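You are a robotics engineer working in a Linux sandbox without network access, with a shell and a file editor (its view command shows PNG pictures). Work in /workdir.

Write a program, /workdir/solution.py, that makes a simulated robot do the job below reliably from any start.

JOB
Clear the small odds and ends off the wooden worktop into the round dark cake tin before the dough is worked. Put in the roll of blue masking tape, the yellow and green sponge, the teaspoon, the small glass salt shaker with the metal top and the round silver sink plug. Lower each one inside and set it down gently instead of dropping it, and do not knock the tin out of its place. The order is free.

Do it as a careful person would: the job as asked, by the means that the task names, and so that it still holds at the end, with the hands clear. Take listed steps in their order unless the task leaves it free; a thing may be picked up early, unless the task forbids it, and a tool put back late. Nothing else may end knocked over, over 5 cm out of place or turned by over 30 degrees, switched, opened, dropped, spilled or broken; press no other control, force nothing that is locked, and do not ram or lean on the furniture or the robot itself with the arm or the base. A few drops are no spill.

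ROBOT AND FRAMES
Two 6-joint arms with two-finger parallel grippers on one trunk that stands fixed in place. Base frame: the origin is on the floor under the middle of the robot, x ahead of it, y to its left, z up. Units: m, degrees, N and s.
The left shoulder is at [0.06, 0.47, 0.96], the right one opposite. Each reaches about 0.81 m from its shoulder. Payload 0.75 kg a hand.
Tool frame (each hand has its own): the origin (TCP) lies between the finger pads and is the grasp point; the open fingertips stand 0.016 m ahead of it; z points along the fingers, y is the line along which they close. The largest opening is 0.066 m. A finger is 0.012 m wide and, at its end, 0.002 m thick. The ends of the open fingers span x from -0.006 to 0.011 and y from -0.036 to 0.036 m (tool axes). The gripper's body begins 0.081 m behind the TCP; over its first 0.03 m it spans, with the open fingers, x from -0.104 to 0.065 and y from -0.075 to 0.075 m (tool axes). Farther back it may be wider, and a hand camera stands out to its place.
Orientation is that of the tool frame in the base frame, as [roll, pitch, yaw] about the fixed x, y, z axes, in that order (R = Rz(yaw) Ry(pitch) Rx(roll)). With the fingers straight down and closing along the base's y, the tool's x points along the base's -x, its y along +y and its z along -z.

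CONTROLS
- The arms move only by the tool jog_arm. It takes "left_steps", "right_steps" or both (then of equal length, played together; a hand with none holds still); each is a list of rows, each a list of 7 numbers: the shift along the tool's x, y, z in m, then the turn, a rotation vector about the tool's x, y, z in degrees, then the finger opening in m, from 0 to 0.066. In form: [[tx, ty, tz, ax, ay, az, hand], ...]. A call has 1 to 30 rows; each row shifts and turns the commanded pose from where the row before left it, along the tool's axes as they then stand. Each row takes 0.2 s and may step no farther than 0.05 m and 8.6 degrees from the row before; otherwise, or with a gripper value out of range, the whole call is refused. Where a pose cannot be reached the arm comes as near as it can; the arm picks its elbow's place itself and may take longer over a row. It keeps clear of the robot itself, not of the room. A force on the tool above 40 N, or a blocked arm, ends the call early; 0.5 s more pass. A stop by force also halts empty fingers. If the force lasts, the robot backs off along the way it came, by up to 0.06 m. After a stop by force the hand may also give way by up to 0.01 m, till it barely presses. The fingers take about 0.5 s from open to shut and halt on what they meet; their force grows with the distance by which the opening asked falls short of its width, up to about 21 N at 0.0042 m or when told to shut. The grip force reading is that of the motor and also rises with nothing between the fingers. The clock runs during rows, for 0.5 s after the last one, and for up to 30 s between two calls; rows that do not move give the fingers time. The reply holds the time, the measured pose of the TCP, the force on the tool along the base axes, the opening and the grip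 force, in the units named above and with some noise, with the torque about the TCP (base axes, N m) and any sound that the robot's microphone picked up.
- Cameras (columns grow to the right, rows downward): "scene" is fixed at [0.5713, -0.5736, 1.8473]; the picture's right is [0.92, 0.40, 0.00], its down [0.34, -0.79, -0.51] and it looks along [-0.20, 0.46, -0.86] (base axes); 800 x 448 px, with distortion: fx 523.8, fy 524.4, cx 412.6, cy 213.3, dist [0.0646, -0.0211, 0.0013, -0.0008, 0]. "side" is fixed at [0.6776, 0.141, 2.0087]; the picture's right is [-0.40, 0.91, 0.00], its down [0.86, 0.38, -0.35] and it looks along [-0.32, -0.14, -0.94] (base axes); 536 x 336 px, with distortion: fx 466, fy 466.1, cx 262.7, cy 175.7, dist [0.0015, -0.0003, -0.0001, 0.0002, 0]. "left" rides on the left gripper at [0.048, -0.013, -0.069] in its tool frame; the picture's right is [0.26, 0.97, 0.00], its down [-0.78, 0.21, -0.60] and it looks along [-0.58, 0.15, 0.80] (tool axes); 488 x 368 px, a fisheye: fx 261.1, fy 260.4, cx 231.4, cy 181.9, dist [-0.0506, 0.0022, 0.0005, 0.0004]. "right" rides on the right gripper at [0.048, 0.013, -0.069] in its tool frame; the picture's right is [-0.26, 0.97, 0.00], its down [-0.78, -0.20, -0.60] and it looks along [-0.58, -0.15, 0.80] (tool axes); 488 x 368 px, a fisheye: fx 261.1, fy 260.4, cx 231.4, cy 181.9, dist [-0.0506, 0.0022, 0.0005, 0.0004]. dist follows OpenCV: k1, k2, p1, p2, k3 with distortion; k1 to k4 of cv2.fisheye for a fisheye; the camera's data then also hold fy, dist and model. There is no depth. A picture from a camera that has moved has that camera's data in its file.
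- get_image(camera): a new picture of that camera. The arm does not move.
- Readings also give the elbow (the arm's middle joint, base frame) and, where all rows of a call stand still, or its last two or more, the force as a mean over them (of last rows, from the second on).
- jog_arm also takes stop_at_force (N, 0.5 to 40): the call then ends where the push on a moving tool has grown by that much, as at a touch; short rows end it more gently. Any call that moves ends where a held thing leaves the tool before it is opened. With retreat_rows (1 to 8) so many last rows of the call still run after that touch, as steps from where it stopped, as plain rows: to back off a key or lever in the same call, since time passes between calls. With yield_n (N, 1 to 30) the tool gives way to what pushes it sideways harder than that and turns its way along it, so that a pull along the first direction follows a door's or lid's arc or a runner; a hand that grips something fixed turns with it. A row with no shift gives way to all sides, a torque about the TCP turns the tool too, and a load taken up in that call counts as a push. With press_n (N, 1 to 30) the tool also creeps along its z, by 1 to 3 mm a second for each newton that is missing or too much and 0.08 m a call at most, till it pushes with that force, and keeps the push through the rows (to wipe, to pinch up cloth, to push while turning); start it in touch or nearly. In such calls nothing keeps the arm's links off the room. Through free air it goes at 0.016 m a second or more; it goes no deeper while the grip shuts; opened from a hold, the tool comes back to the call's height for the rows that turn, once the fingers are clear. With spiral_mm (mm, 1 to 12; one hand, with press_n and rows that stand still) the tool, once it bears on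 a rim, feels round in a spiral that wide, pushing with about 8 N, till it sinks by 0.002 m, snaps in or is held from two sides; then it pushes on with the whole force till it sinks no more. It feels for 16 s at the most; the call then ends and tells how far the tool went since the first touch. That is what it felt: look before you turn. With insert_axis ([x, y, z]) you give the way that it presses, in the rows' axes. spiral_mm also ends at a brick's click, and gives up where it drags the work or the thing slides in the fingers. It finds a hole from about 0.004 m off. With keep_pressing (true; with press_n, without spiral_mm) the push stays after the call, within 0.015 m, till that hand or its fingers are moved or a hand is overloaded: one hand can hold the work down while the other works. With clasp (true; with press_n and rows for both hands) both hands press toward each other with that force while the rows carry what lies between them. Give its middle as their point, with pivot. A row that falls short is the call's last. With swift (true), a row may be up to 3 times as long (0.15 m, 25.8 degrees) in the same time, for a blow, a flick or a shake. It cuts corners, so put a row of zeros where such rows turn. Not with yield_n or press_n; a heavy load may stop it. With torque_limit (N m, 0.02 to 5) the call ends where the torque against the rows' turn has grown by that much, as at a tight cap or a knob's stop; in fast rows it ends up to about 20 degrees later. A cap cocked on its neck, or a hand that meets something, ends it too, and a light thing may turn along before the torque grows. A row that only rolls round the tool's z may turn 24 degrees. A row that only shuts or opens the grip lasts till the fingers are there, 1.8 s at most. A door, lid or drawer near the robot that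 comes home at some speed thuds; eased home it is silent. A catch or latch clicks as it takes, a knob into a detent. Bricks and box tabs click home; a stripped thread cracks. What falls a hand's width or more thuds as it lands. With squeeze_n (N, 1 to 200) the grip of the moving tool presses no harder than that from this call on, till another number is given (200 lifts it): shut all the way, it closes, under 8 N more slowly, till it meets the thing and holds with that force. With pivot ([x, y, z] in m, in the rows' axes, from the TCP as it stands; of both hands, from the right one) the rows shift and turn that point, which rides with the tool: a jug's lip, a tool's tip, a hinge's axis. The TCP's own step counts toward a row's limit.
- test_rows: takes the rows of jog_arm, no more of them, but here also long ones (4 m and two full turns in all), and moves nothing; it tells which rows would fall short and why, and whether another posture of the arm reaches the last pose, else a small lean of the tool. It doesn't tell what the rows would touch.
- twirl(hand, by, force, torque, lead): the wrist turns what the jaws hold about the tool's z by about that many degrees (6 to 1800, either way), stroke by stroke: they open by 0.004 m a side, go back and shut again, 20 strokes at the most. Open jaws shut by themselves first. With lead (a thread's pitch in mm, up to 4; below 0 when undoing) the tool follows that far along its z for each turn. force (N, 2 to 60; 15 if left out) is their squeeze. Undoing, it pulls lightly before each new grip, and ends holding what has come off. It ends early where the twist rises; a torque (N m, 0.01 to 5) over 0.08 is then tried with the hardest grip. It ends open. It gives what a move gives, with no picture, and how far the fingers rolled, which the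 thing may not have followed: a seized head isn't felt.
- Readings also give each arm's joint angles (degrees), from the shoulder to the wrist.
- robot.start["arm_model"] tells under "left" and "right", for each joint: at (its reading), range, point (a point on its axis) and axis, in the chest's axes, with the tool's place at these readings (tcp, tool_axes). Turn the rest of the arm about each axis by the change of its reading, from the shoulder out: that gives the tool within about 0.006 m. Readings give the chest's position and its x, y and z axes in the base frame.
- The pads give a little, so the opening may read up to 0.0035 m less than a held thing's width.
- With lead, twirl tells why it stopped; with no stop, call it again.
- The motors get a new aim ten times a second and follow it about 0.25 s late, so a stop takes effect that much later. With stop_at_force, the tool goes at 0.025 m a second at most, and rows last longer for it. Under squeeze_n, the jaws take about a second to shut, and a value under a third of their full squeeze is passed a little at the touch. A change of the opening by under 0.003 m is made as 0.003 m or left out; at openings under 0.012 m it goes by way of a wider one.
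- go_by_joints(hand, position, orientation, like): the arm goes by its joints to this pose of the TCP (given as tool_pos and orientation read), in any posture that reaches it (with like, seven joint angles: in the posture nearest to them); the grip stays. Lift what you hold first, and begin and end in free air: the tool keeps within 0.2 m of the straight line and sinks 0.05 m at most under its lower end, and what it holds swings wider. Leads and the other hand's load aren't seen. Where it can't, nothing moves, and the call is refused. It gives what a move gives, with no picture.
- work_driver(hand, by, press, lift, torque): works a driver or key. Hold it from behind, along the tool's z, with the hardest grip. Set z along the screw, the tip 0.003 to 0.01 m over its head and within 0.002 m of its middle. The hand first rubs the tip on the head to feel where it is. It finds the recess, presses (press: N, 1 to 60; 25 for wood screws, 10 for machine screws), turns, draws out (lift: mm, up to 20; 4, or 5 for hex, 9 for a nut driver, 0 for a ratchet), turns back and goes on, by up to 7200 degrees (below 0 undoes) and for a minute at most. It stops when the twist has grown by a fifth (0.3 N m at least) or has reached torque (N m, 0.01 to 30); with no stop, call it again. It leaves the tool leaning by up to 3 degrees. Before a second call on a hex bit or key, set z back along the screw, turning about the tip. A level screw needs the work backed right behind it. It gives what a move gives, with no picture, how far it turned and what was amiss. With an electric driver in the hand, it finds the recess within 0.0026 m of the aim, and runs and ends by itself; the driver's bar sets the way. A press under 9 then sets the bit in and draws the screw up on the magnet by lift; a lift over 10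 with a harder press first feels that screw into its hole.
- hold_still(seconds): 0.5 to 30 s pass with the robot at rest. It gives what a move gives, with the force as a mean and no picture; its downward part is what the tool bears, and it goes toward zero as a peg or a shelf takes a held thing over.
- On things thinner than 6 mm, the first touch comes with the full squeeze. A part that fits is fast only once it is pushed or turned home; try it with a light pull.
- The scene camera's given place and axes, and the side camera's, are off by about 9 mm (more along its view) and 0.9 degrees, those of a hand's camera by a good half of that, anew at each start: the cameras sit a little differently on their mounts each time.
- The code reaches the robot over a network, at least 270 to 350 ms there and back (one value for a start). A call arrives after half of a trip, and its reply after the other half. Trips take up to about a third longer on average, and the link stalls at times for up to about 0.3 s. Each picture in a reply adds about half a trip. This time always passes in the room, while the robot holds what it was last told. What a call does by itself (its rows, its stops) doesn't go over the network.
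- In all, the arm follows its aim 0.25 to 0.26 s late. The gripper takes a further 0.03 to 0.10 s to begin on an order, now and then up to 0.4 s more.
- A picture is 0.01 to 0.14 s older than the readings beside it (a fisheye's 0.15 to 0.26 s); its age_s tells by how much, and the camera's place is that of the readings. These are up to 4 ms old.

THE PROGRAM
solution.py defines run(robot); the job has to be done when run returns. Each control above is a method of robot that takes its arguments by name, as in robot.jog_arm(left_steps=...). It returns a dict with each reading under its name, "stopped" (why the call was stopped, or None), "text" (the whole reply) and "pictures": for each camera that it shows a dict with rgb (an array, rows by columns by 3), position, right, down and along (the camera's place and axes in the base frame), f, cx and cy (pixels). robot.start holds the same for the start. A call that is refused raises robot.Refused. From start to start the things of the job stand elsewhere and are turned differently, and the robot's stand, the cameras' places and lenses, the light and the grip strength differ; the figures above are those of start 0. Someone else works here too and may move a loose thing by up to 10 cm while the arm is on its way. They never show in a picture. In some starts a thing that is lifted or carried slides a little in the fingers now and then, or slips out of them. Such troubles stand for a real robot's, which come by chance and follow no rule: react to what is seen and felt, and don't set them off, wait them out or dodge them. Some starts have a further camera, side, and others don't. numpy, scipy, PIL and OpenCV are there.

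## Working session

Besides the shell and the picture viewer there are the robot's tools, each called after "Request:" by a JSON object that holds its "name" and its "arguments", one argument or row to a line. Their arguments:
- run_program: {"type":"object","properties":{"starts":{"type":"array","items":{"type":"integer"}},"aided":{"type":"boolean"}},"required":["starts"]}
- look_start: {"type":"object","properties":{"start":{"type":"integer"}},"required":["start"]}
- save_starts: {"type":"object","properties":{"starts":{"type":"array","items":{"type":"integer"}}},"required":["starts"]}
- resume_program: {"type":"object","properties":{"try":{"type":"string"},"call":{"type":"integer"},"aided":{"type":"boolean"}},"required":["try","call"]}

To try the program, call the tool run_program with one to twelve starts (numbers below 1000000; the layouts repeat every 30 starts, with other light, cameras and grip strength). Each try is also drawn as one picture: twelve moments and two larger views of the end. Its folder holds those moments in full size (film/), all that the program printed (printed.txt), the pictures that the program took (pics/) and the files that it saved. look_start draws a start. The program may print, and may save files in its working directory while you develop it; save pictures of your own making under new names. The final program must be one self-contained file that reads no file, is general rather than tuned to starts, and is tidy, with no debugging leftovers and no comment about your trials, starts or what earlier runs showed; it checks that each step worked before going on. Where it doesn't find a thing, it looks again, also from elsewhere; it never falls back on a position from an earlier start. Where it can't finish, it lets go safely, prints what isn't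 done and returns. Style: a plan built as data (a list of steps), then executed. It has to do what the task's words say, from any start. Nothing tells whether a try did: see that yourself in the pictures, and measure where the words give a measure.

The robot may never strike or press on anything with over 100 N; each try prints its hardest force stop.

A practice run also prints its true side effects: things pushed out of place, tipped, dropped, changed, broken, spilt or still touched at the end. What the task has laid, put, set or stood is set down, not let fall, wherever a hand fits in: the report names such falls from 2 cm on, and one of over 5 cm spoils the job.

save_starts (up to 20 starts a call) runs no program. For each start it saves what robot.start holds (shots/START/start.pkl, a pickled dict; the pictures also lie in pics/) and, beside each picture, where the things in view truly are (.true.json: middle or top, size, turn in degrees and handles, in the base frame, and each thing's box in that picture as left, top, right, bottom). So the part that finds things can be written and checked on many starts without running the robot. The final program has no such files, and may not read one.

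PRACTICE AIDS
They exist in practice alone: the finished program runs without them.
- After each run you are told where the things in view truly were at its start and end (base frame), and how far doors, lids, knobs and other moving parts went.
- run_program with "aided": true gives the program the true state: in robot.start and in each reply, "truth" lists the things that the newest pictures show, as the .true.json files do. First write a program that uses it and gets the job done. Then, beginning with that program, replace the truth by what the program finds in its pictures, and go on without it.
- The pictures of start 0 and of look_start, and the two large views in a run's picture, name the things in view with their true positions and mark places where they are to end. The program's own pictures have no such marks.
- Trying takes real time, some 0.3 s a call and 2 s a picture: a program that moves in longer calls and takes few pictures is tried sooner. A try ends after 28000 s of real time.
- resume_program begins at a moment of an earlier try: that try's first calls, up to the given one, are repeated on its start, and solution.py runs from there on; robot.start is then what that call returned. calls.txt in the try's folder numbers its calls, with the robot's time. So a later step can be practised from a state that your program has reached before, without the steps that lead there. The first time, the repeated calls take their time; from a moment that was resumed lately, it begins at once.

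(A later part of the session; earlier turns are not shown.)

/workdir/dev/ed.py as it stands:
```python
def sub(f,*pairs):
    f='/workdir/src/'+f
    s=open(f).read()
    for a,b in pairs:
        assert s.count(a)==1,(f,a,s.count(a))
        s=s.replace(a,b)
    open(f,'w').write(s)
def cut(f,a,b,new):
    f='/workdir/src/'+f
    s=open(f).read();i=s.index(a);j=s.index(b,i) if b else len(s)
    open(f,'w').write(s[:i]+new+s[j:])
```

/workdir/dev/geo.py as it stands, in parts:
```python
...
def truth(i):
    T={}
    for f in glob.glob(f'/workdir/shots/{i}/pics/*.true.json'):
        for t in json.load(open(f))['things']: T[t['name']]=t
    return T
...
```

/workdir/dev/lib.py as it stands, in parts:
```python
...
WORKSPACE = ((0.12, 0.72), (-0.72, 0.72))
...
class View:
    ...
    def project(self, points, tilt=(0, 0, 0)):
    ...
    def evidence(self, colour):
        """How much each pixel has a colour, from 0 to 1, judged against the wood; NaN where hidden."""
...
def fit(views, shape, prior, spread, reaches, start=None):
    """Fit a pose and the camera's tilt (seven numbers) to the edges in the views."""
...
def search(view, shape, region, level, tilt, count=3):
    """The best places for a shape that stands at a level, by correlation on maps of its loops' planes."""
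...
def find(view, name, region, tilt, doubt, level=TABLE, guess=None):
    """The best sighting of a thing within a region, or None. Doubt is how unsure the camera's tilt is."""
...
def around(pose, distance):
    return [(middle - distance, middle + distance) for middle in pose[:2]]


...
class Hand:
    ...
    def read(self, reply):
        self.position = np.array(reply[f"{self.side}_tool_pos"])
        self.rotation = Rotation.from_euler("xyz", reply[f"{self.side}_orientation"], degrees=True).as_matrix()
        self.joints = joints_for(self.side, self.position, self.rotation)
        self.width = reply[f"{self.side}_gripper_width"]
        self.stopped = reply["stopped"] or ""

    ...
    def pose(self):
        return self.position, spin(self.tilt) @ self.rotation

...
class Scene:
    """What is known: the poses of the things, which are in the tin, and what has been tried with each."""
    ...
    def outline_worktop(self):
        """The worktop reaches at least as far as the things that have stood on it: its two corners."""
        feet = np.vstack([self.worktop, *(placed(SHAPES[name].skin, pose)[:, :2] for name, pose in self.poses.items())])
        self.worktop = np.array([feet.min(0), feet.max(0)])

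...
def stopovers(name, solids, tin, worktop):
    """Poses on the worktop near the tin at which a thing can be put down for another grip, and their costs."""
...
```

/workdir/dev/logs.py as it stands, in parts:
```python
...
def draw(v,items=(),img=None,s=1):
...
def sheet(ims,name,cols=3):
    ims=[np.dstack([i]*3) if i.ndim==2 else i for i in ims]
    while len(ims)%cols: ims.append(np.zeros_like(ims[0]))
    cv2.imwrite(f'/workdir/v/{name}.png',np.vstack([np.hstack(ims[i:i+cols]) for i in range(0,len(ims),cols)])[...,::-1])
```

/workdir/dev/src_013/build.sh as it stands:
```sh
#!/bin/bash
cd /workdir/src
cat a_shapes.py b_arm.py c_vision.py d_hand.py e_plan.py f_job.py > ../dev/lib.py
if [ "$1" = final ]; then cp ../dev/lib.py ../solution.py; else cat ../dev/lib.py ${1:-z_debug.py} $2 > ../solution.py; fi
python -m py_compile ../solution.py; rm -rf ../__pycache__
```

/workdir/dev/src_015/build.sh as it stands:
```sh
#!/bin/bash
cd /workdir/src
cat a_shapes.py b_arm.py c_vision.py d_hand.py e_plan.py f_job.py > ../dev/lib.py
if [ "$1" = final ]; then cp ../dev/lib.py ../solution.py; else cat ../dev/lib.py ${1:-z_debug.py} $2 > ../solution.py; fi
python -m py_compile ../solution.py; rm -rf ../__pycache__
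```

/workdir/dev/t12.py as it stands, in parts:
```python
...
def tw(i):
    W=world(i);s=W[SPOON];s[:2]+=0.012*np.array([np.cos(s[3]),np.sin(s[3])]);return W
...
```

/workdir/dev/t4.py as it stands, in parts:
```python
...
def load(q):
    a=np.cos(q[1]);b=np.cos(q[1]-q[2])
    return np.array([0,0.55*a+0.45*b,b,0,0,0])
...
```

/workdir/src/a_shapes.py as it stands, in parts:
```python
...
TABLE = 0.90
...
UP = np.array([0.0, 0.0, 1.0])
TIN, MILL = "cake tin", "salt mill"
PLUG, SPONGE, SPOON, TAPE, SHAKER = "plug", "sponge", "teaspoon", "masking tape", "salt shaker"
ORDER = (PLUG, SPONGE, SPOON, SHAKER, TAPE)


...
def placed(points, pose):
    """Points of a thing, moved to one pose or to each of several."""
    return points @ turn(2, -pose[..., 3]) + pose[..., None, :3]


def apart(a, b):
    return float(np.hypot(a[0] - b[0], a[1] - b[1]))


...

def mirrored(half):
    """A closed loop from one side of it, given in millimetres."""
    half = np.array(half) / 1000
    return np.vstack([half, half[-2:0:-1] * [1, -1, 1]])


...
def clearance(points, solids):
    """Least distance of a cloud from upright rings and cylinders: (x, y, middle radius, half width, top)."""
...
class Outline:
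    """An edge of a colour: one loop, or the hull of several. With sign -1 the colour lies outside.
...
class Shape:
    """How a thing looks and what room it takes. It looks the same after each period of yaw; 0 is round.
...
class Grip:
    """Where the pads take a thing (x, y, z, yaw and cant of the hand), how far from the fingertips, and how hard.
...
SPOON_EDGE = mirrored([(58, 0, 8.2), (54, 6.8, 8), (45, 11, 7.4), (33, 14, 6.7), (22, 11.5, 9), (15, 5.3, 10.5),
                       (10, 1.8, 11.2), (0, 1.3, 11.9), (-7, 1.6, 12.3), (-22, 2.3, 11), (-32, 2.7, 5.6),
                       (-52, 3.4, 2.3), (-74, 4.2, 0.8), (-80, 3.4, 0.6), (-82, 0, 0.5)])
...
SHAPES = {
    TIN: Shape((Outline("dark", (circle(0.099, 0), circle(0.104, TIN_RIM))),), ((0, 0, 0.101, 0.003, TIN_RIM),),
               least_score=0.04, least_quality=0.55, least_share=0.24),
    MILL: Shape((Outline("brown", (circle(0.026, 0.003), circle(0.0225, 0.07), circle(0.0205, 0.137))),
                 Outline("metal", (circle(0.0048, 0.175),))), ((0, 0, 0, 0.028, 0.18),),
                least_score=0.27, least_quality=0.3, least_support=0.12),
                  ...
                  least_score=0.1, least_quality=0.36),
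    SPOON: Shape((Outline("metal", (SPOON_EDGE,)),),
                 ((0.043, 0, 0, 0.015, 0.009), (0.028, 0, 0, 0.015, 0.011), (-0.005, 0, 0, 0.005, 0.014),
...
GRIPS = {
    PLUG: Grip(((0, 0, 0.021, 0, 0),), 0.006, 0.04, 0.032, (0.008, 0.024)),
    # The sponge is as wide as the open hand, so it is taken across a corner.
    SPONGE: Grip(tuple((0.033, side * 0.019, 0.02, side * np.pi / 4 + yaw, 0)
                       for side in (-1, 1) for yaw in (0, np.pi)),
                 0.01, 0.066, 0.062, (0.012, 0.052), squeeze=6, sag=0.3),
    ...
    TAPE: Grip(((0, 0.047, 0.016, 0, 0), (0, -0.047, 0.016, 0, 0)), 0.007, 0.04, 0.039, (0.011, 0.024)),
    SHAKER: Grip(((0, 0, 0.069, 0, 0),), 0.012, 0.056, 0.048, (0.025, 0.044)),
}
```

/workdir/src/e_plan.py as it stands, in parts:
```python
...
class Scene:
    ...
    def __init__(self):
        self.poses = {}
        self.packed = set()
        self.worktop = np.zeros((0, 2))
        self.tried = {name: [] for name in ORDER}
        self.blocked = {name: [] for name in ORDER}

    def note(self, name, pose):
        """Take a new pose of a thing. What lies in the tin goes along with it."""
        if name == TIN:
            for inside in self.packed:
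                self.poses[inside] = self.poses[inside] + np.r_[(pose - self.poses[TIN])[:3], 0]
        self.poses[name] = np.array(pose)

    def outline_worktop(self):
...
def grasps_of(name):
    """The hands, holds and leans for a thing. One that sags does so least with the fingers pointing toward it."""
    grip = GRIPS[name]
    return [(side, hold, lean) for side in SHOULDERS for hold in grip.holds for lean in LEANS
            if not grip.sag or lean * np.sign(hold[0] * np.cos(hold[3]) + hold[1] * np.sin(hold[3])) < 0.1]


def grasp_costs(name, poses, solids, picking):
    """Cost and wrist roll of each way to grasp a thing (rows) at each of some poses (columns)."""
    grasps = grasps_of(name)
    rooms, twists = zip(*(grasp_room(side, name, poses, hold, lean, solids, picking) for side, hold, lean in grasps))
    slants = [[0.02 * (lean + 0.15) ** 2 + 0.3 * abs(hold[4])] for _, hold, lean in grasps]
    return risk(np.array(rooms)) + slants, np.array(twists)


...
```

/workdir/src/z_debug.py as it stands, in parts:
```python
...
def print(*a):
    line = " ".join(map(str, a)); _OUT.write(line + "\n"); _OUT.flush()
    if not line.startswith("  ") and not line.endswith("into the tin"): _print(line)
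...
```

```bash
cd /workdir; cat dev/logs.py dev/ed.py dev/w7.py; ls -la dev/y*.py dev/w*.py; cat dev/y8.py; ls runs/018_start101
```

```text
import sys,pickle,glob,time
sys.path.insert(0,'/workdir/dev')
from lib import *
import lib
def looks(run):
    out=[]
    for e in pickle.load(open(f'/workdir/runs/{run}/log.pkl','rb')):
        if e[0]=='look':
            _,side,pic,origin,axes,pivot,rot,width,load,tilt,truth,poses,packed=e[:13]
            v=View(pic,origin,axes,pivot,side)
            for body in [*np.split(finger_points(width),2),*([] if load is None else [load])]: v=v.without(pivot+body@rot.T)
            v.side,v.rot,v.width,v.load,v.tilt,v.truth,v.poses,v.packed=side,rot,width,load,tilt,truth,poses,packed
            out.append(v)
    return out
def tpose(v,name):
    t=v.truth[name];c=np.array(t['centre'])
    if name==SPONGE:
        k=np.array(t['corners']);d=k[1]-k[0];d2=k[2]-k[1];d=d if np.hypot(*d[:2])>np.hypot(*d2[:2]) else d2;yaw=np.arctan2(d[1],d[0])
    else: yaw=np.radians(t['yaw'])
    p=np.r_[c[:2],TABLE,yaw]
    if name==SPOON: p[:2]+=.012*np.array([np.cos(yaw),np.sin(yaw)])
    return p
def draw(v,items=(),img=None,s=1):
    im=(v.picture['rgb'] if img is None else img).copy()
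    im=cv2.resize(im,None,fx=s,fy=s,interpolation=cv2.INTER_CUBIC)
    c,_=cv2.findContours(cv2.resize(v.hidden,None,fx=s,fy=s,interpolation=cv2.INTER_NEAREST),cv2.RETR_LIST,cv2.CHAIN_APPROX_NONE);cv2.drawContours(im,c,-1,(255,0,255),1)
    for outlines,state,col in items:
        for o in outlines:
            p,_=trace(v,o,state)
            for x,y in (pixels_of(v,p,state)+.5)*s-.5: cv2.circle(im,(int(round(x)),int(round(y))),1,col,-1)
    return im
def sheet(ims,name,cols=3):
    ims=[np.dstack([i]*3) if i.ndim==2 else i for i in ims]
    while len(ims)%cols: ims.append(np.zeros_like(ims[0]))
    cv2.imwrite(f'/workdir/v/{name}.png',np.vstack([np.hstack(ims[i:i+cols]) for i in range(0,len(ims),cols)])[...,::-1])
def sub(f,*pairs):
    f='/workdir/src/'+f
    s=open(f).read()
    for a,b in pairs:
        assert s.count(a)==1,(f,a,s.count(a))
        s=s.replace(a,b)
    open(f,'w').write(s)
def cut(f,a,b,new):
    f='/workdir/src/'+f
    s=open(f).read();i=s.index(a);j=s.index(b,i) if b else len(s)
    open(f,'w').write(s[:i]+new+s[j:])
from logs import *
import geo
class R: pass
# replay every sweep of a run through interpret, with what was packed then
for run in sys.argv[1:]:
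    log=pickle.load(open(f'/workdir/runs/{run}/log.pkl','rb'))
    L=looks(run);k=0;i=0;ev=[e for e in log if e[0] in('look','fixed')]
    for n,e in enumerate(ev):
        if e[0]=='look': k+=1
        elif ev[n-1][0]=='look':
            views=L[k-8:k]+[View(f[1]) for f in ev[n:n+2] if f[0]=='fixed'];v=L[k-1]
            r=R();r.start=geo.start(0);j=Job(r);t0=time.time()
            for w in views[:8]: j.hands[w.side].tilt=w.tilt
            j.poses.update({a:v.poses[a] for a in v.packed|({TIN}&set(v.poses))});j.packed|=v.packed
            j.interpret(views)
            print(run,k,{n[-5:]:('in' if n in j.packed else 'OUT!' if n in v.packed else round(apart(j.poses[n],tpose(v,n))*1e3) if n in j.poses else None) for n in (MILL,*ORDER)},round(time.time()-t0),flush=True)
-rw-r--r-- 1 agent agent  397 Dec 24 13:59 dev/w1.py
-rw-r--r-- 1 agent agent  393 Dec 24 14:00 dev/w2.py
-rw-r--r-- 1 agent agent  613 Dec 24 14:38 dev/w3.py
-rw-r--r-- 1 agent agent  784 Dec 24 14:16 dev/w4.py
-rw-r--r-- 1 agent agent 2083 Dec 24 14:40 dev/w5.py
-rw-r--r-- 1 agent agent 1016 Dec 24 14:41 dev/w6.py
-rw-r--r-- 1 agent agent  926 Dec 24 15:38 dev/w7.py
-rw-r--r-- 1 agent agent  488 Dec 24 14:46 dev/w8.py
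-rw-r--r-- 1 agent agent  447 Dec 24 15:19 dev/y1.py
-rw-r--r-- 1 agent agent 1161 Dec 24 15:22 dev/y2.py
-rw-r--r-- 1 agent agent  680 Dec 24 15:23 dev/y3.py
-rw-r--r-- 1 agent agent  700 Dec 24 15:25 dev/y4.py
-rw-r--r-- 1 agent agent 1046 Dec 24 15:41 dev/y5.py
-rw-r--r-- 1 agent agent  554 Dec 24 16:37 dev/y6.py
-rw-r--r-- 1 agent agent 1567 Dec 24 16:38 dev/y7.py
-rw-r--r-- 1 agent agent  775 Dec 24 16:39 dev/y8.py
from logs import *
H=pickle.load(open('held.pkl','rb'));seen=set()
for run,v in H:
    known=v.poses[TIN];rot=spin(v.tilt)@v.rot
    rim=placed(circle(.104,TIN_RIM),known)
    vis=np.isfinite(v.sample('dark',v.project(rim,v.tilt)[None])).mean()
    if vis>.25 or (run,len(v.packed)) in seen: continue
    seen.add((run,len(v.packed)))
    shifts = np.vstack([circle(0.05, 0, 12), circle(0.085, 0, 12)])
    s=np.isfinite(v.sample("dark", v.project(rim - shifts[:, None], v.tilt))).mean(1)
    b=np.minimum(joint_room(joints_for(v.side, v.pivot + shifts, rot)), 0)
    o=np.argsort(np.linalg.norm(shifts,axis=1)-s-10*b)[:3]
    print(run,len(v.packed),v.side[0],f'{vis:.2f}',[(tuple((shifts[i,:2]*100).round().astype(int).tolist()),round(s[i],2),round(b[i]*1e3)) for i in o])
calls.txt
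film
film.png
full.txt
log.pkl
pics
printed.txt
solution.py
```

```bash
cd /workdir/dev; cat > f1.py <<'E'
from logs import *
V=pickle.load(open('fallen_views.pkl','rb'))
print(len(V),type(V[0]))
ims=[]
for v in V[:16]:
    t=v.truth[SHAKER];c=np.array(t['centre'])
    px=v.project(c[None],v.tilt)[0];print(v.side,v.origin.round(3),px.round(),{k:t[k] for k in t if k not in('name','box')})
    x,y=np.clip(px,[70,70],[488-70,368-70]).astype(int)
    ims.append(cv2.resize(v.picture['rgb'][y-70:y+70,x-70:x+70],None,fx=2.5,fy=2.5,interpolation=cv2.INTER_CUBIC))
sheet(ims,'f1',4)
E
python f1.py | cut -c1-330
```

```text
16 <class 'lib.View'>
left [0.312 0.162 1.222] [168. 114.] {'centre': [0.444, 0.118, 0.919], 'size': [0.042, 0.042, 0.088], 'yaw': -36.0, 'tilt': 93, 'foot_top_z': [0.893, 0.945]}
left [0.315 0.297 1.225] [83. 94.] {'centre': [0.444, 0.118, 0.919], 'size': [0.042, 0.042, 0.088], 'yaw': -36.0, 'tilt': 93, 'foot_top_z': [0.893, 0.945]}
right [ 0.302 -0.151  1.234] [424.  99.] {'centre': [0.444, 0.118, 0.919], 'size': [0.042, 0.042, 0.088], 'yaw': -36.0, 'tilt': 93, 'foot_top_z': [0.893, 0.945]}
left [0.182 0.075 1.229] [215. 204.] {'centre': [0.444, 0.118, 0.919], 'size': [0.042, 0.042, 0.088], 'yaw': -36.0, 'tilt': 93, 'foot_top_z': [0.893, 0.945]}
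left [0.183 0.207 1.227] [133. 182.] {'centre': [0.444, 0.118, 0.919], 'size': [0.042, 0.042, 0.088], 'yaw': -36.0, 'tilt': 93, 'foot_top_z': [0.893, 0.945]}
right [ 0.322 -0.055  1.105] [230.  86.] {'centre': [0.444, 0.118, 0.919], 'size': [0.042, 0.042, 0.088], 'yaw': -36.0, 'tilt': 93, 'foot_top_z': [0.893, 0.945]}
right [ 0.235 -0.124  1.235] [407. 132.] {'centre': [0.444, 0.118, 0.919], 'size': [0.042, 0.042, 0.088], 'yaw': -36.0, 'tilt': 93, 'foot_top_z': [0.893, 0.945]}
left [0.243 0.132 1.226] [184. 161.] {'centre': [0.444, 0.118, 0.919], 'size': [0.042, 0.042, 0.088], 'yaw': -36.0, 'tilt': 93, 'foot_top_z': [0.893, 0.945]}
left [0.427 0.065 1.152] [156. 167.] {'centre': [0.444, 0.118, 0.919], 'size': [0.042, 0.042, 0.088], 'yaw': -36.0, 'tilt': 93, 'foot_top_z': [0.893, 0.945]}
left [0.244 0.37  1.226] [ 47. 132.] {'centre': [0.444, 0.118, 0.919], 'size': [0.042, 0.042, 0.088], 'yaw': -36.0, 'tilt': 93, 'foot_top_z': [0.893, 0.945]}
left [0.409 0.066 1.149] [181. 191.] {'centre': [0.444, 0.118, 0.919], 'size': [0.042, 0.042, 0.088], 'yaw': -36.0, 'tilt': 93, 'foot_top_z': [0.893, 0.945]}
left [0.374 0.188 1.119] [296.  33.] {'centre': [0.444, 0.118, 0.919], 'size': [0.042, 0.042, 0.088], 'yaw': -36.0, 'tilt': 93, 'foot_top_z': [0.893, 0.945]}
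left [0.47  0.214 1.06 ] [262.  70.] {'centre': [0.444, 0.118, 0.919], 'size': [0.042, 0.042, 0.088], 'yaw': -36.0, 'tilt': 93, 'foot_top_z': [0.893, 0.945]}
left [0.448 0.123 1.152] [210. 122.] {'centre': [0.444, 0.118, 0.919], 'size': [0.042, 0.042, 0.088], 'yaw': -36.0, 'tilt': 93, 'foot_top_z': [0.893, 0.945]}
left [0.305 0.128 1.119] [288.  74.] {'centre': [0.444, 0.118, 0.919], 'size': [0.042, 0.042, 0.088], 'yaw': -36.0, 'tilt': 93, 'foot_top_z': [0.893, 0.945]}
left [0.418 0.362 1.092] [437. 197.] {'centre': [0.444, 0.118, 0.919], 'size': [0.042, 0.042, 0.088], 'yaw': -36.0, 'tilt': 93, 'foot_top_z': [0.893, 0.945]}
```

View /workdir/v/f1.png

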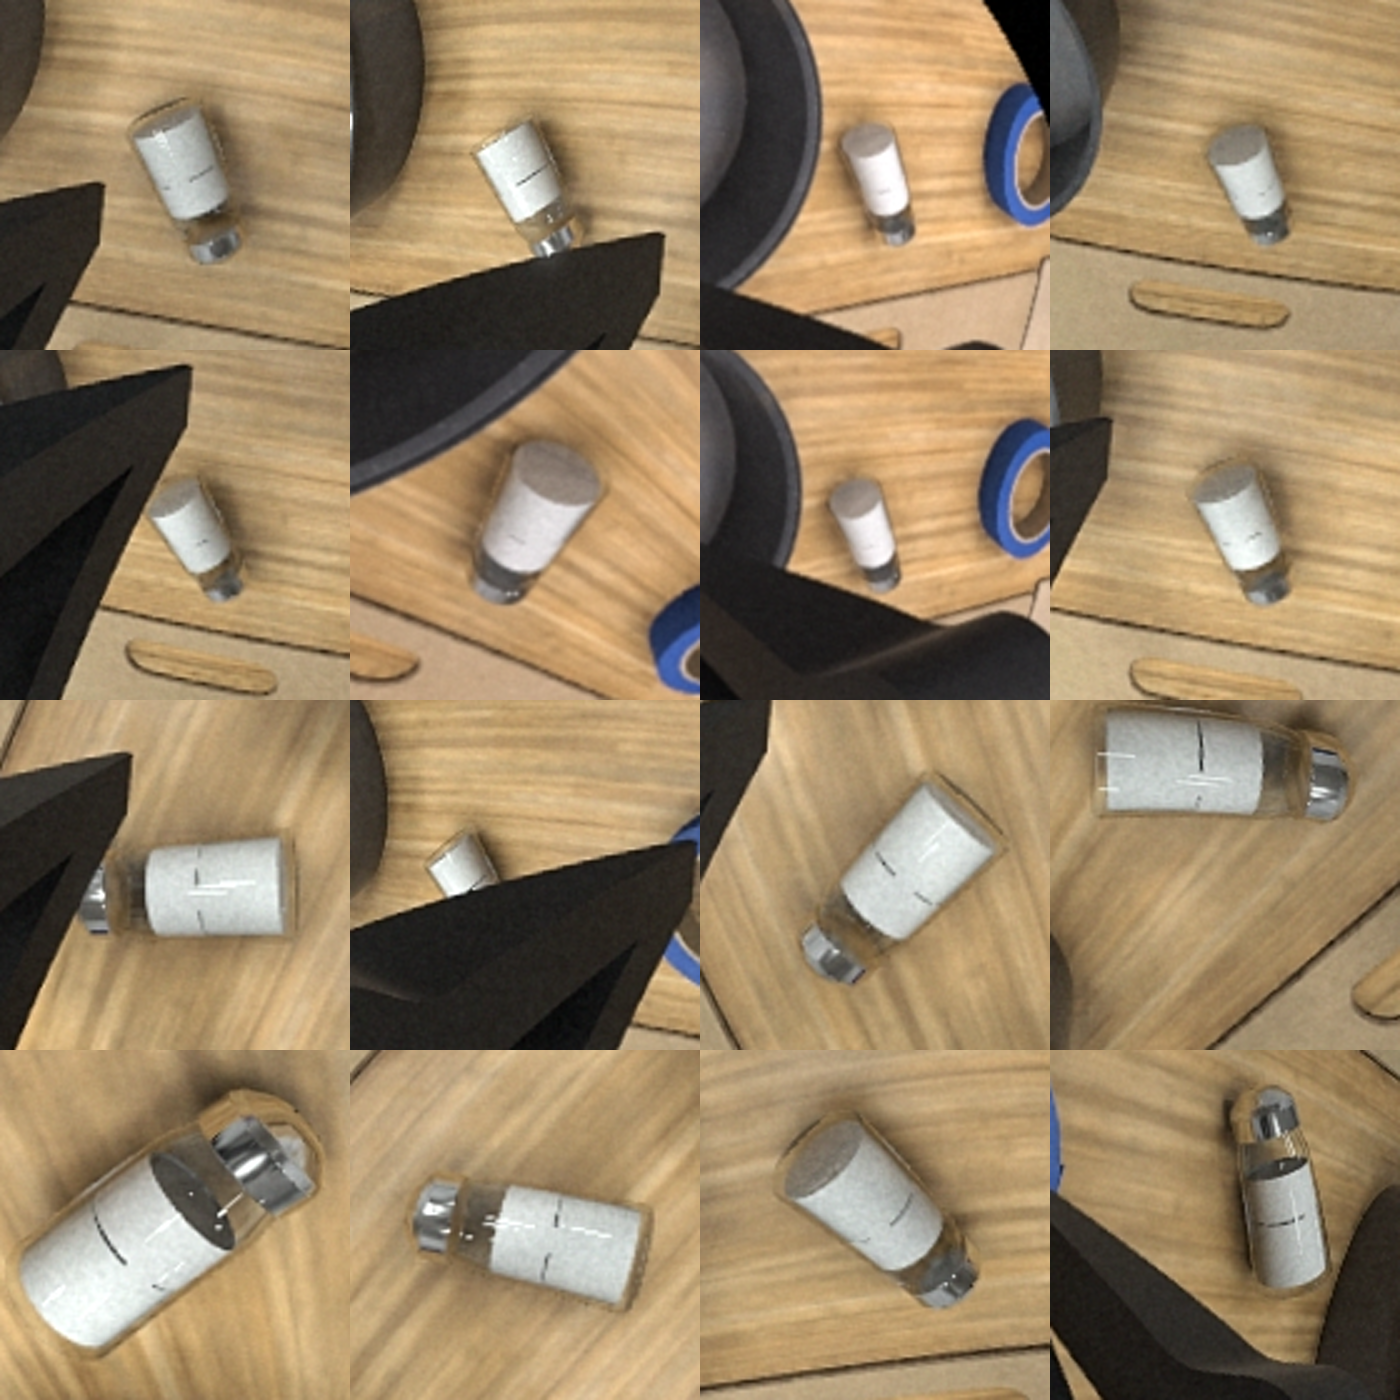

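```bash
cd /workdir; cp -r src dev/src_018; cd src; PYTHONPATH=../dev python - <<'E'
from ed import *
sub('a_shapes.py',
('''ORDER = (PLUG, SPONGE, SPOON, SHAKER, TAPE)
''','''TOPPLED = "toppled salt shaker"
ORDER = (PLUG, SPONGE, SPOON, SHAKER, TAPE)
'''),
('''def mirrored(half):''','''def slices(start, end, radius, z):
    """Level cuts through a cylinder that lies along x, the widest first."""
    corners = np.array([[end, 1, 0], [start, 1, 0], [start, -1, 0], [end, -1, 0]])
    return tuple(corners * [1, radius * np.cos(angle), 1] + (z + radius * np.sin(angle)) * UP
                 for angle in (0, -0.8, 0.8))


def mirrored(half):'''),
('''    SPOON: Shape((Outline("metal", (SPOON_EDGE,)),),''',
'''    TOPPLED: Shape((Outline("metal", slices(-0.042, 0.005, 0.016, 0.02)),
                    Outline("metal", slices(0.021, 0.034, 0.012, 0.018))),
                   tuple((x, 0, 0, 0.022, 0.042) for x in (-0.027, 0, 0.025)), 2 * np.pi, least_score=0.1),
    SPOON: Shape((Outline("metal", (SPOON_EDGE,)),),'''))
E
./build.sh; cd ../dev; cat > f2.py <<'E'
from logs import *
V=pickle.load(open('fallen_views.pkl','rb'))
ims=[]
for v in V[:16]:
    t=v.truth[SHAKER];c=np.array(t['centre'])
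    t0=time.time();region=(WORKSPACE[0], around(v.origin, 0.25)[1])
    sr=search(v,SHAPES[TOPPLED],region,TABLE,v.tilt)
    s=find(v,TOPPLED,region,v.tilt,0.01);u=find(v,SHAKER,region,v.tilt,0.01)
    print([(round(a,2),round(apart(p,c)*1e3),round(np.degrees(p[3]))) for a,p in sr], s and (((s.pose[:3]-[*c[:2],TABLE])*1e3).round(),round(np.degrees(s.pose[3])),round(s.quality,2),round(s.share,2)), '| up',u and (round(apart(u.pose,c)*1e3),round(u.quality,2),round(u.share,2)),round(time.time()-t0,1))
    px=v.project(c[None],v.tilt)[0]
    x,y=np.clip(px,[70,70],[488-70,368-70]).astype(int)
    ev=np.dstack([np.nan_to_num(v.evidence('metal'))*255]*3).astype(np.uint8)
    im=draw(v,[(SHAPES[TOPPLED].outlines,np.r_[s.pose,s.tilt],(255,0,0))] if s else [],ev,3)
    ims.append(im[3*(y-60):3*(y+60),3*(x-60):3*(x+60)])
sheet(ims,'f2',4)
E
python f2.py
```

```text
[(0.53, 17, 30), (0.28, 43, 210), (0.24, 73, 217)] (array([ 9., 12.,  1.]), 29, 0.66, 0.66) | up (26, 0.42, 0.42) 3.9
[(0.27, 15, 30), (0.26, 23, 217), (0.1, 301, 270)] (array([13.,  8.,  1.]), 33, 0.71, 0.51) | up None 3.9
[(0.04, 327, 90), (0.04, 276, 270), (0.04, 353, 90)] None | up None 4.1
[(0.45, 27, 30), (0.27, 264, 120), (0.24, 72, 270)] (array([11., 21.,  0.]), 28, 0.59, 0.59) | up None 4.1
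[(0.35, 29, 30), (0.25, 12, 15), (0.18, 83, 232)] (array([16., 18., -1.]), 28, 0.65, 0.59) | up None 3.9
[(0.39, 11, 30), (0.2, 52, 135), (0.18, 56, 270)] (array([8., 2., 1.]), 29, 0.48, 0.48) | up None 3.9
[(0.32, 7, 30), (0.3, 280, 300), (0.3, 293, 307)] (array([ 8., -6.,  2.]), 28, 0.7, 0.64) | up None 3.8
[(0.47, 23, 30), (0.21, 71, 270), (0.18, 49, 270)] (array([10., 16.,  0.]), 28, 0.63, 0.63) | up (35, 0.36, 0.36) 3.8
[(0.32, 9, 202), (0.23, 60, 30), (0.21, 51, 300)] None | up None 4.1
[(0.03, 215, 97), (0.03, 177, 180), (0.03, 241, 97)] None | up None 3.8
[(0.53, 11, 30), (0.24, 66, 210), (0.21, 59, 15)] (array([1., 8., 3.]), 31, 0.64, 0.64) | up None 3.9
[(0.48, 8, 30), (0.26, 31, 210), (0.25, 61, 210)] (array([-0.,  7.,  0.]), 30, 0.56, 0.56) | up None 3.8
[(0.56, 2, 30), (0.3, 57, 225), (0.18, 64, 338)] (array([1., 6., 3.]), 28, 0.53, 0.53) | up None 3.8
[(0.61, 6, 30), (0.3, 61, 210), (0.23, 60, 37)] (array([3., 5., 2.]), 32, 0.67, 0.67) | up None 3.9
[(0.45, 13, 30), (0.21, 63, 255), (0.18, 40, 105)] (array([3., 8., 0.]), 29, 0.55, 0.55) | up None 3.8
[(0.33, 22, 22), (0.24, 75, 195), (0.08, 311, 97)] (array([22., -3.,  0.]), 32, 0.54, 0.54) | up None 3.7
```

View /workdir/v/f2.png

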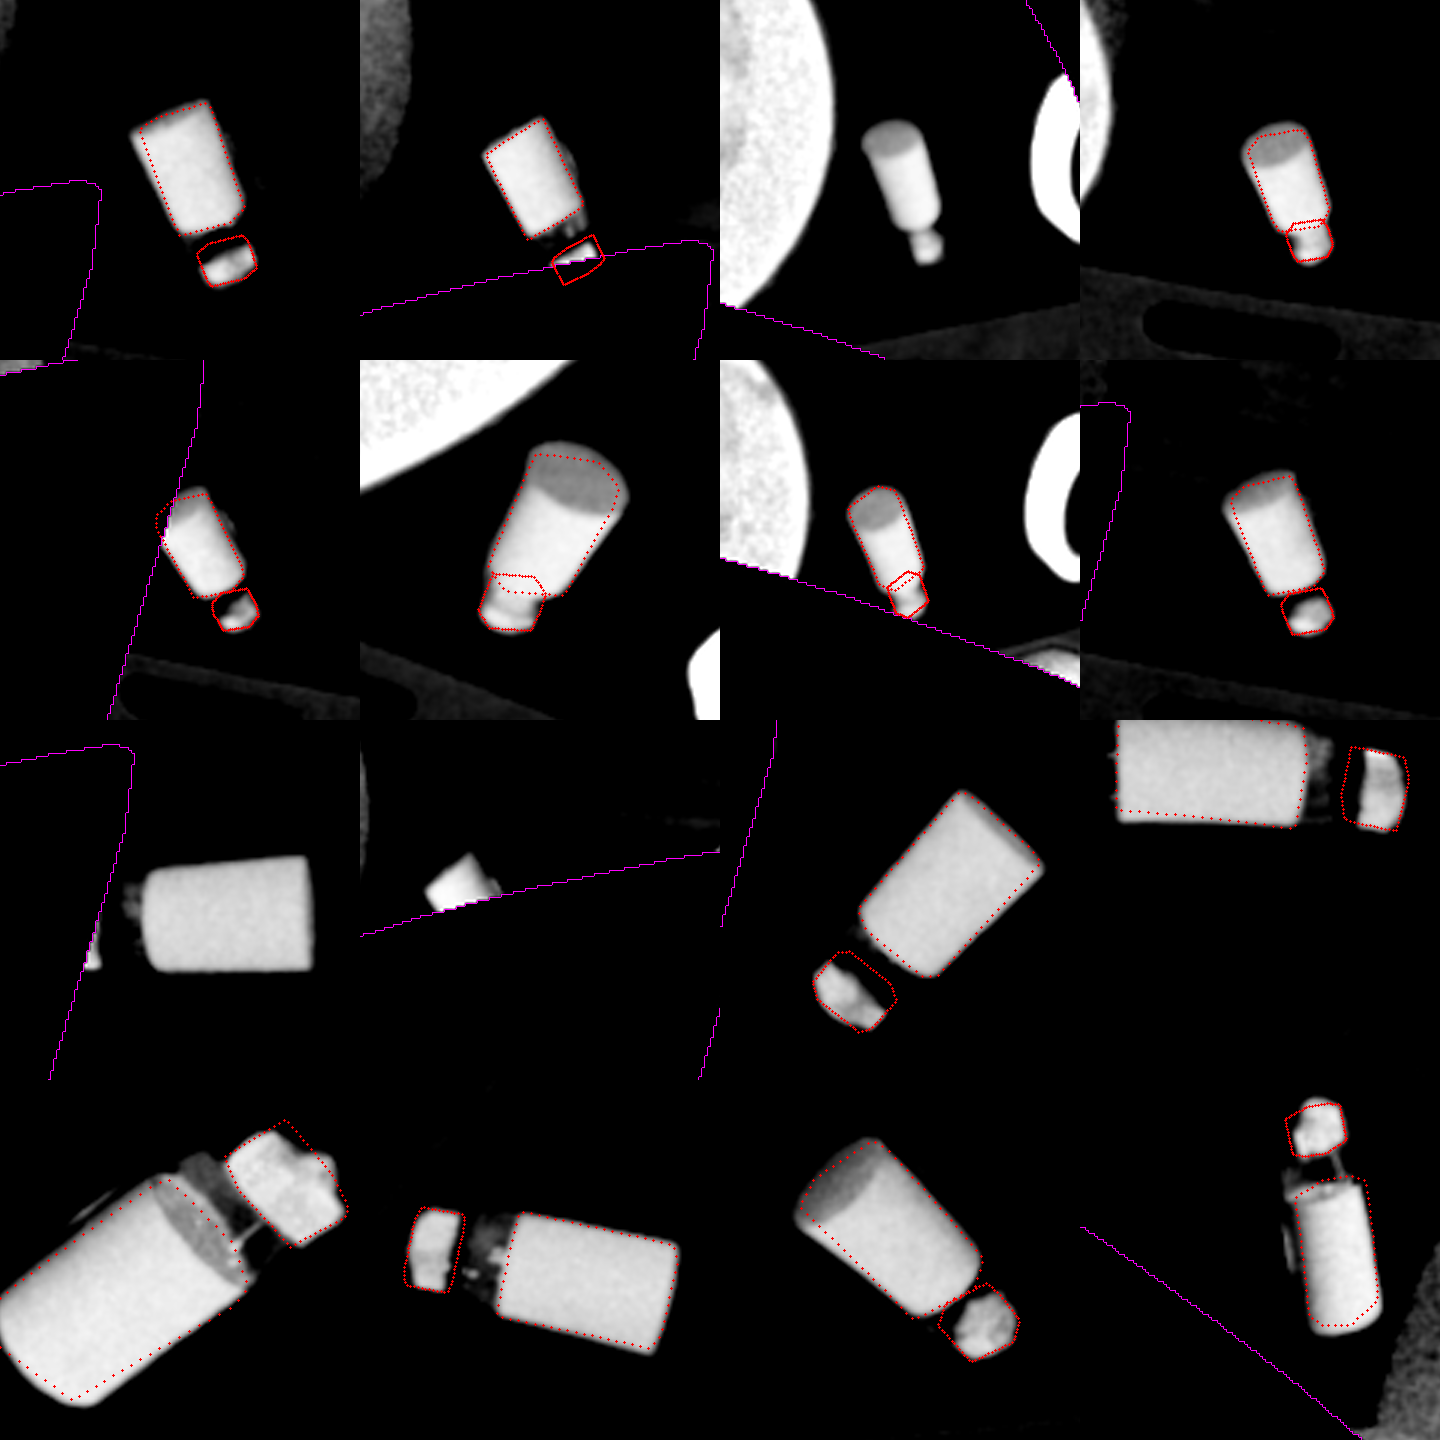

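```bash
cd /workdir/dev; cat > f3.py <<'E'
from logs import *
V=pickle.load(open('fallen_views.pkl','rb'))
def slices(ends,z):
    corners=np.array([[x,s*r,r] for (x,r),s in zip((ends[1],ends[0],ends[0],ends[1]),(1,1,-1,-1))])
    return tuple(corners*[1,np.cos(a),np.sin(a)]+z*UP for a in (0,-0.8,0.8))
def shape(p):
    return Shape((Outline('metal',slices(((p[0],p[1]),(p[2],p[3])),0.02)),Outline('metal',slices(((p[4],p[5]),(p[6],p[7])),0.018))),SHAPES[TOPPLED].solids,2*np.pi)
S=[]
for v in V:
    s=find(v,TOPPLED,around([0.444,0.118],0.05),v.tilt,0.01)
    if s: S.append((v,s))
sp=np.array([0.01,0.01,0.004,0.15,0.01,0.01,0.005])
def ev(p):
    sh=shape(p);return [fit([v],sh,np.r_[s.pose[:2],TABLE,s.pose[3],v.tilt],sp,(6,4,3,3)) for v,s in S]
p=np.array([-0.042,0.0185,0.005,0.016,0.023,0.012,0.034,0.012]);best=np.mean([s.share for s in ev(p)]);print(best)
for it in range(3):
  for i in range(1,8):
    for d in (-1,1):
        q=p.copy();q[i]+=d*(0.001 if it<2 else 0.0005);b=np.mean([s.share for s in ev(q)])
        if b>best+0.002: p,best=q,b
  print(p,best,flush=True)
for s in ev(p): print(((s.pose[:3]-[0.444,0.118,TABLE])*1e3).round(),round(np.degrees(s.pose[3])),round(s.quality,2))
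E
python f3.py
```

```text
0.654573540321268
[-0.042   0.0175  0.005   0.016   0.024   0.011   0.033   0.012 ] 0.6968108546199028
[-0.042   0.0175  0.005   0.015   0.025   0.01    0.033   0.012 ] 0.7123622584799346
[-0.042   0.0175  0.005   0.015   0.025   0.01    0.033   0.012 ] 0.7123622584799346
[ 8. 12.  2.] 32 0.84
[13.  6.  1.] 31 0.95
[13. -3.  1.] 27 0.81
[10. 21.  2.] 30 0.74
[16. 18. -0.] 28 0.78
[6. 1. 2.] 27 0.64
[11. -5.  2.] 26 0.73
[10. 16.  1.] 30 0.87
[1. 8. 4.] 30 0.81
[-0.  8.  2.] 32 0.73
[1. 4. 2.] 29 0.34
[ 3.  5. -0.] 31 0.76
[2. 8. 2.] 31 0.77
[20. -9. -1.] 32 0.72
```

```bash
cd /workdir/src; cat ../dev/u7.py; PYTHONPATH=../dev python - <<'E'
from ed import *
cut('a_shapes.py','def slices(','def mirrored(','''def slices(start, end, z):
    """Level cuts, the widest first, through a cone that lies along x. Its ends are given as (x, radius)."""
    corners = np.array([[x, side * radius, radius] for (x, radius), side in ((end, 1), (start, 1), (start, -1), (end, -1))])
    return tuple(corners * [1, np.cos(angle), np.sin(angle)] + z * UP for angle in (0, -0.8, 0.8))


''')
sub('a_shapes.py',
('''    corners = np.array([[x, side * radius, radius] for (x, radius), side in ((end, 1), (start, 1), (start, -1), (end, -1))])
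''','''    corners = np.array([end, start, start, end])[:, [0, 1, 1]]
    corners[2:, 1] *= -1
'''),
('''slices(-0.042, 0.005, 0.016, 0.02)''','''slices((-0.042, 0.0177), (0.005, 0.0155), 0.02)'''),
('''slices(0.021, 0.034, 0.012, 0.018)''','''slices((0.024, 0.011), (0.033, 0.012), 0.018)'''),
('''    SHAKER: Grip(((0, 0, 0.069, 0, 0),), 0.012, 0.056, 0.048, (0.025, 0.044)),
''','''    SHAKER: Grip(((0, 0, 0.069, 0, 0),), 0.012, 0.056, 0.048, (0.025, 0.044)),
    TOPPLED: Grip(tuple((0.004, 0, 0.02, yaw, 0) for yaw in (0, np.pi)), 0.01, 0.06, 0.052, (0.025, 0.046)),
'''))
sub('e_plan.py',
('''        self.tried = {name: [] for name in ORDER}''','''        self.tried = {name: [] for name in GRIPS}'''),
('''        self.poses[name] = np.array(pose)
''','''        self.poses.pop({SHAKER: TOPPLED, TOPPLED: SHAKER}.get(name), None)
        self.poses[name] = np.array(pose)
'''),
('''def grasp_costs(name, poses, solids, picking):
    """Cost and wrist roll of each way to grasp a thing (rows) at each of some poses (columns)."""
    grasps = grasps_of(name)
''','''def grasp_costs(name, poses, solids, picking, grasps=None):
    """Cost and wrist roll of each way to grasp a thing (rows) at each of some poses (columns)."""
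    grasps = grasps or grasps_of(name)
'''))
E
./build.sh; cd ../dev; cat > f4.py <<'E'
from logs import *
import geo
def stood_up(side, hold, lean):
    return side, (0, 0, SHAPES[SHAKER].height / 2 + hold[0], hold[3], 0), lean + np.cos(hold[3]) * np.pi / 2
exec(open('u7.py').read().split('for ')[0]) if 0 else None
E
```

```text
from t12 import *
for i in map(int,sys.argv[1:]):
    S=Scene();S.poses.update(tw(i));S.outline_worktop();t0=time.time();out=[];n=0
    while (plan:=make_plan(S)) and n<9:
        m=plan[0];n+=1;S.tried[m.name].append(m)
        pk=grasp_room(m.side,m.name,m.source[None],m.hold,m.lean,S.solids(m.name),True)[0].item()
        pt=grasp_room(m.side,m.name,m.goal[None],m.hold,m.lean,tall(S.solids(m.name)),False)[0].item()
        out.append(f'{m.name[-4:]} {m.side[0]}{np.degrees(m.lean):3.0f}{"c" if m.hold[4] else ""} {pk*1e3:2.0f}/{pt*1e3:2.0f}'+('' if m.tin is not None else f' ->'))
        S.poses[m.name]=m.goal
        if m.tin is not None: S.packed.add(m.name)
    P=S.poses;g=lambda a,b:-4*np.log(pair_costs(a,P[a][None],b,P[b][None]).item())
    wall=[(TIN_INSIDE-(np.linalg.norm(footprint(n,P[n][None])[0]-P[TIN][:2],axis=-1)+footprint(n,P[n][None])[1]).max())*1e3 for n in ORDER]
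    print(i,'|'.join(out),'gap',*np.round([g(SPONGE,o) for o in (PLUG,SPOON,TAPE,SHAKER)]+[g(SHAKER,o) for o in (PLUG,SPOON,TAPE)]).astype(int),'wall',*np.round(wall).astype(int),'MISSING' if len(S.packed)<5 else '',round(time.time()-t0),flush=True)
```

```bash
cd /workdir/dev; cat > f4.py <<'E'
from t12 import *
def stood_up(side, hold, lean):
    return side, (0, 0, SHAPES[SHAKER].height / 2 + hold[0], hold[3], 0), lean + np.cos(hold[3]) * np.pi / 2
rng=np.random.default_rng(0);res=[]
for i in range(30):
    S=Scene();S.poses.update(tw(i));S.outline_worktop();sh=S.poses.pop(SHAKER)
    for n in (PLUG,SPONGE,SPOON): S.poses.pop(n)
    solids=S.solids()
    stands,sc=stopovers(SHAKER,solids,S.poses[TIN],S.worktop);G=grasps_of(TOPPLED)
    put=grasp_costs(SHAKER,stands,solids,True,[stood_up(*g) for g in G])[0]+sc
    stops,stc=stopovers(TOPPLED,solids,S.poses[TIN],S.worktop);at=grasp_costs(TOPPLED,stops,solids,True)[0]
    out=[]
    while len(out)<10:
        p=np.r_[sh[:2]+rng.uniform(0,.6)*(S.poses[TIN]-sh)[:2]+rng.normal(0,.04,2),TABLE,rng.uniform(0,6.28)]
        if clearance(placed(SHAPES[TOPPLED].skin,p),solids)<0 or apart(p,S.poses[TIN])<.11: continue
        pick=grasp_costs(TOPPLED,p[None],solids,True)[0]
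        d=(pick[:,0]+put.min(1));g=d.argmin()
        two=((pick+at).min(0)+stc+(at+put.min(1,keepdims=True)).min(0)).min()
        out.append((d[g],two));res.append(out[-1])
    print(i,len(stands),len(stops),' '.join(f'{min(a,9):.2f}/{min(b,9):.2f}' for a,b in out),flush=True)
res=np.array(res);print([(t,(res[:,0]<t).mean().round(2),(res.min(1)<t).mean().round(2)) for t in (.1,.2,.3,.5,1,2)])
E
python f4.py
```

```text
0 528 420 1.91/0.06 1.21/0.03 1.27/0.03 0.36/0.32 1.00/0.03 0.03/0.03 0.03/0.03 0.03/0.03 0.03/0.03 0.03/0.03
1 456 307 0.03/0.03 0.03/0.03 0.06/0.03 0.03/0.03 1.31/0.03 1.49/0.03 0.55/0.03 0.15/0.20 0.11/0.12 1.77/0.04
2 516 429 0.05/0.03 0.03/0.03 1.61/0.55 9.00/1.68 9.00/2.13 0.06/0.06 9.00/1.76 0.03/0.03 9.00/0.85 9.00/0.76
3 480 316 0.06/0.03 0.03/0.03 0.03/0.03 0.03/0.03 0.03/0.03 4.40/0.63 0.35/0.03 0.03/0.03 0.05/0.03 0.03/0.03
4 576 432 0.03/0.03 0.03/0.03 0.03/0.03 1.24/0.08 0.03/0.03 0.21/0.03 1.86/1.58 9.00/0.08 0.27/0.03 0.35/0.03
5 660 455 0.40/0.03 1.07/0.18 0.69/0.03 2.01/1.81 1.44/0.05 0.06/0.05 0.03/0.03 1.15/0.96 1.34/0.03 0.03/0.03
6 444 303 0.11/0.11 1.99/1.77 0.04/0.06 0.04/0.03 1.86/1.05 0.03/0.03 0.35/0.36 0.03/0.03 9.00/0.04 0.03/0.03
7 528 420 0.03/0.03 0.03/0.03 0.35/0.03 0.03/0.03 0.03/0.03 0.03/0.03 0.04/0.04 0.11/0.04 0.09/0.03 1.75/1.74
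8 564 361 0.03/0.03 9.00/0.04 0.03/0.04 0.03/0.03 0.03/0.03 9.00/0.12 0.03/0.03 0.03/0.03 0.03/0.03 0.03/0.03
9 576 393 0.03/0.03 0.03/0.03 0.03/0.03 0.03/0.03 0.04/0.03 0.05/0.03 2.02/1.72 0.03/0.03 0.35/0.03 0.06/0.03
10 624 424 0.03/0.03 0.03/0.03 0.03/0.03 9.00/1.28 0.03/0.03 0.03/0.03 0.03/0.03 0.03/0.03 9.00/0.04 0.13/0.03
11 684 454 0.04/0.03 0.35/0.03 0.22/0.03 0.03/0.03 0.03/0.03 0.04/0.03 0.09/0.03 0.03/0.03 0.20/0.03 0.10/0.03
12 468 316 0.03/0.03 0.03/0.03 1.35/0.04 0.03/0.03 0.03/0.03 0.03/0.03 0.03/0.03 0.03/0.03 1.79/1.72 0.03/0.03
13 552 361 0.03/0.03 0.35/0.05 1.95/1.95 0.03/0.03 0.03/0.03 0.34/0.03 0.03/0.03 1.99/1.71 4.19/0.07 0.03/0.03
14 444 349 0.12/0.03 0.06/0.06 0.03/0.03 9.00/0.03 0.39/0.03 9.00/0.03 0.03/0.03 0.03/0.03 0.11/0.03 0.06/0.07
15 432 284 0.03/0.03 0.03/0.03 0.05/0.04 0.35/0.03 0.03/0.03 0.07/0.03 0.53/0.03 0.03/0.03 0.03/0.03 0.04/0.03
16 528 387 1.98/1.77 0.07/0.05 1.50/0.03 0.03/0.03 0.15/0.03 0.06/0.03 0.03/0.03 1.61/0.11 0.06/0.03 0.83/0.03
17 444 277 0.10/0.03 0.03/0.03 1.09/0.14 0.09/0.03 0.03/0.03 0.35/0.03 1.03/0.03 0.35/0.03 0.22/0.03 0.92/0.03
18 444 305 0.03/0.03 0.03/0.03 0.05/0.03 0.03/0.03 0.70/0.16 0.53/0.03 0.03/0.03 0.06/0.03 0.03/0.03 0.03/0.03
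19 540 360 0.03/0.03 0.24/0.03 0.03/0.03 0.03/0.03 0.03/0.03 0.03/0.03 0.06/0.06 0.18/0.03 0.35/0.03 0.03/0.03
20 528 359 0.03/0.03 0.03/0.03 0.03/0.03 0.14/0.03 0.03/0.03 0.66/0.03 9.00/0.03 9.00/0.03 0.03/0.03 9.00/0.04
21 516 356 0.03/0.03 0.03/0.03 0.03/0.03 0.97/0.03 0.03/0.03 0.03/0.03 0.03/0.03 0.03/0.03 0.03/0.03 0.03/0.03
22 516 355 0.30/0.03 0.03/0.03 9.00/1.82 1.45/0.03 0.09/0.03 0.08/0.03 0.03/0.03 0.03/0.03 0.03/0.03 0.03/0.03
23 396 289 0.10/0.03 0.34/0.03 0.35/0.03 0.05/0.10 0.34/0.03 0.03/0.03 0.35/0.03 1.62/1.57 0.03/0.03 0.20/0.24
24 504 324 0.03/0.03 0.03/0.03 0.03/0.03 0.03/0.03 0.35/0.03 0.03/0.03 0.11/0.03 0.03/0.03 0.08/0.03 0.03/0.03
25 444 319 0.03/0.03 1.19/0.03 0.03/0.03 0.03/0.03 1.15/0.03 0.03/0.03 1.02/0.03 0.03/0.03 0.03/0.03 0.03/0.03
26 552 362 0.03/0.03 0.03/0.03 0.05/0.03 1.49/0.03 0.03/0.03 9.00/1.98 0.03/0.03 0.03/0.03 0.08/0.03 0.32/0.03
27 504 384 0.14/0.18 0.03/0.03 0.03/0.03 0.03/0.03 0.03/0.03 0.38/0.03 0.03/0.03 0.05/0.03 0.03/0.03 0.03/0.03
28 516 383 0.03/0.03 0.03/0.03 0.03/0.03 0.03/0.03 0.05/0.03 0.03/0.03 0.03/0.03 0.03/0.03 0.03/0.03 0.03/0.03
29 660 454 0.03/0.03 0.06/0.03 0.03/0.03 0.03/0.03 0.03/0.03 0.03/0.03 0.03/0.03 0.03/0.03 1.97/1.78 0.04/0.05
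[(0.1, np.float64(0.64), np.float64(0.88)), (0.2, np.float64(0.69), np.float64(0.92)), (0.3, np.float64(0.71), np.float64(0.92)), (0.5, np.float64(0.79), np.float64(0.92)), (1, np.float64(0.82), np.float64(0.94)), (2, np.float64(0.93), np.float64(1.0))]
```

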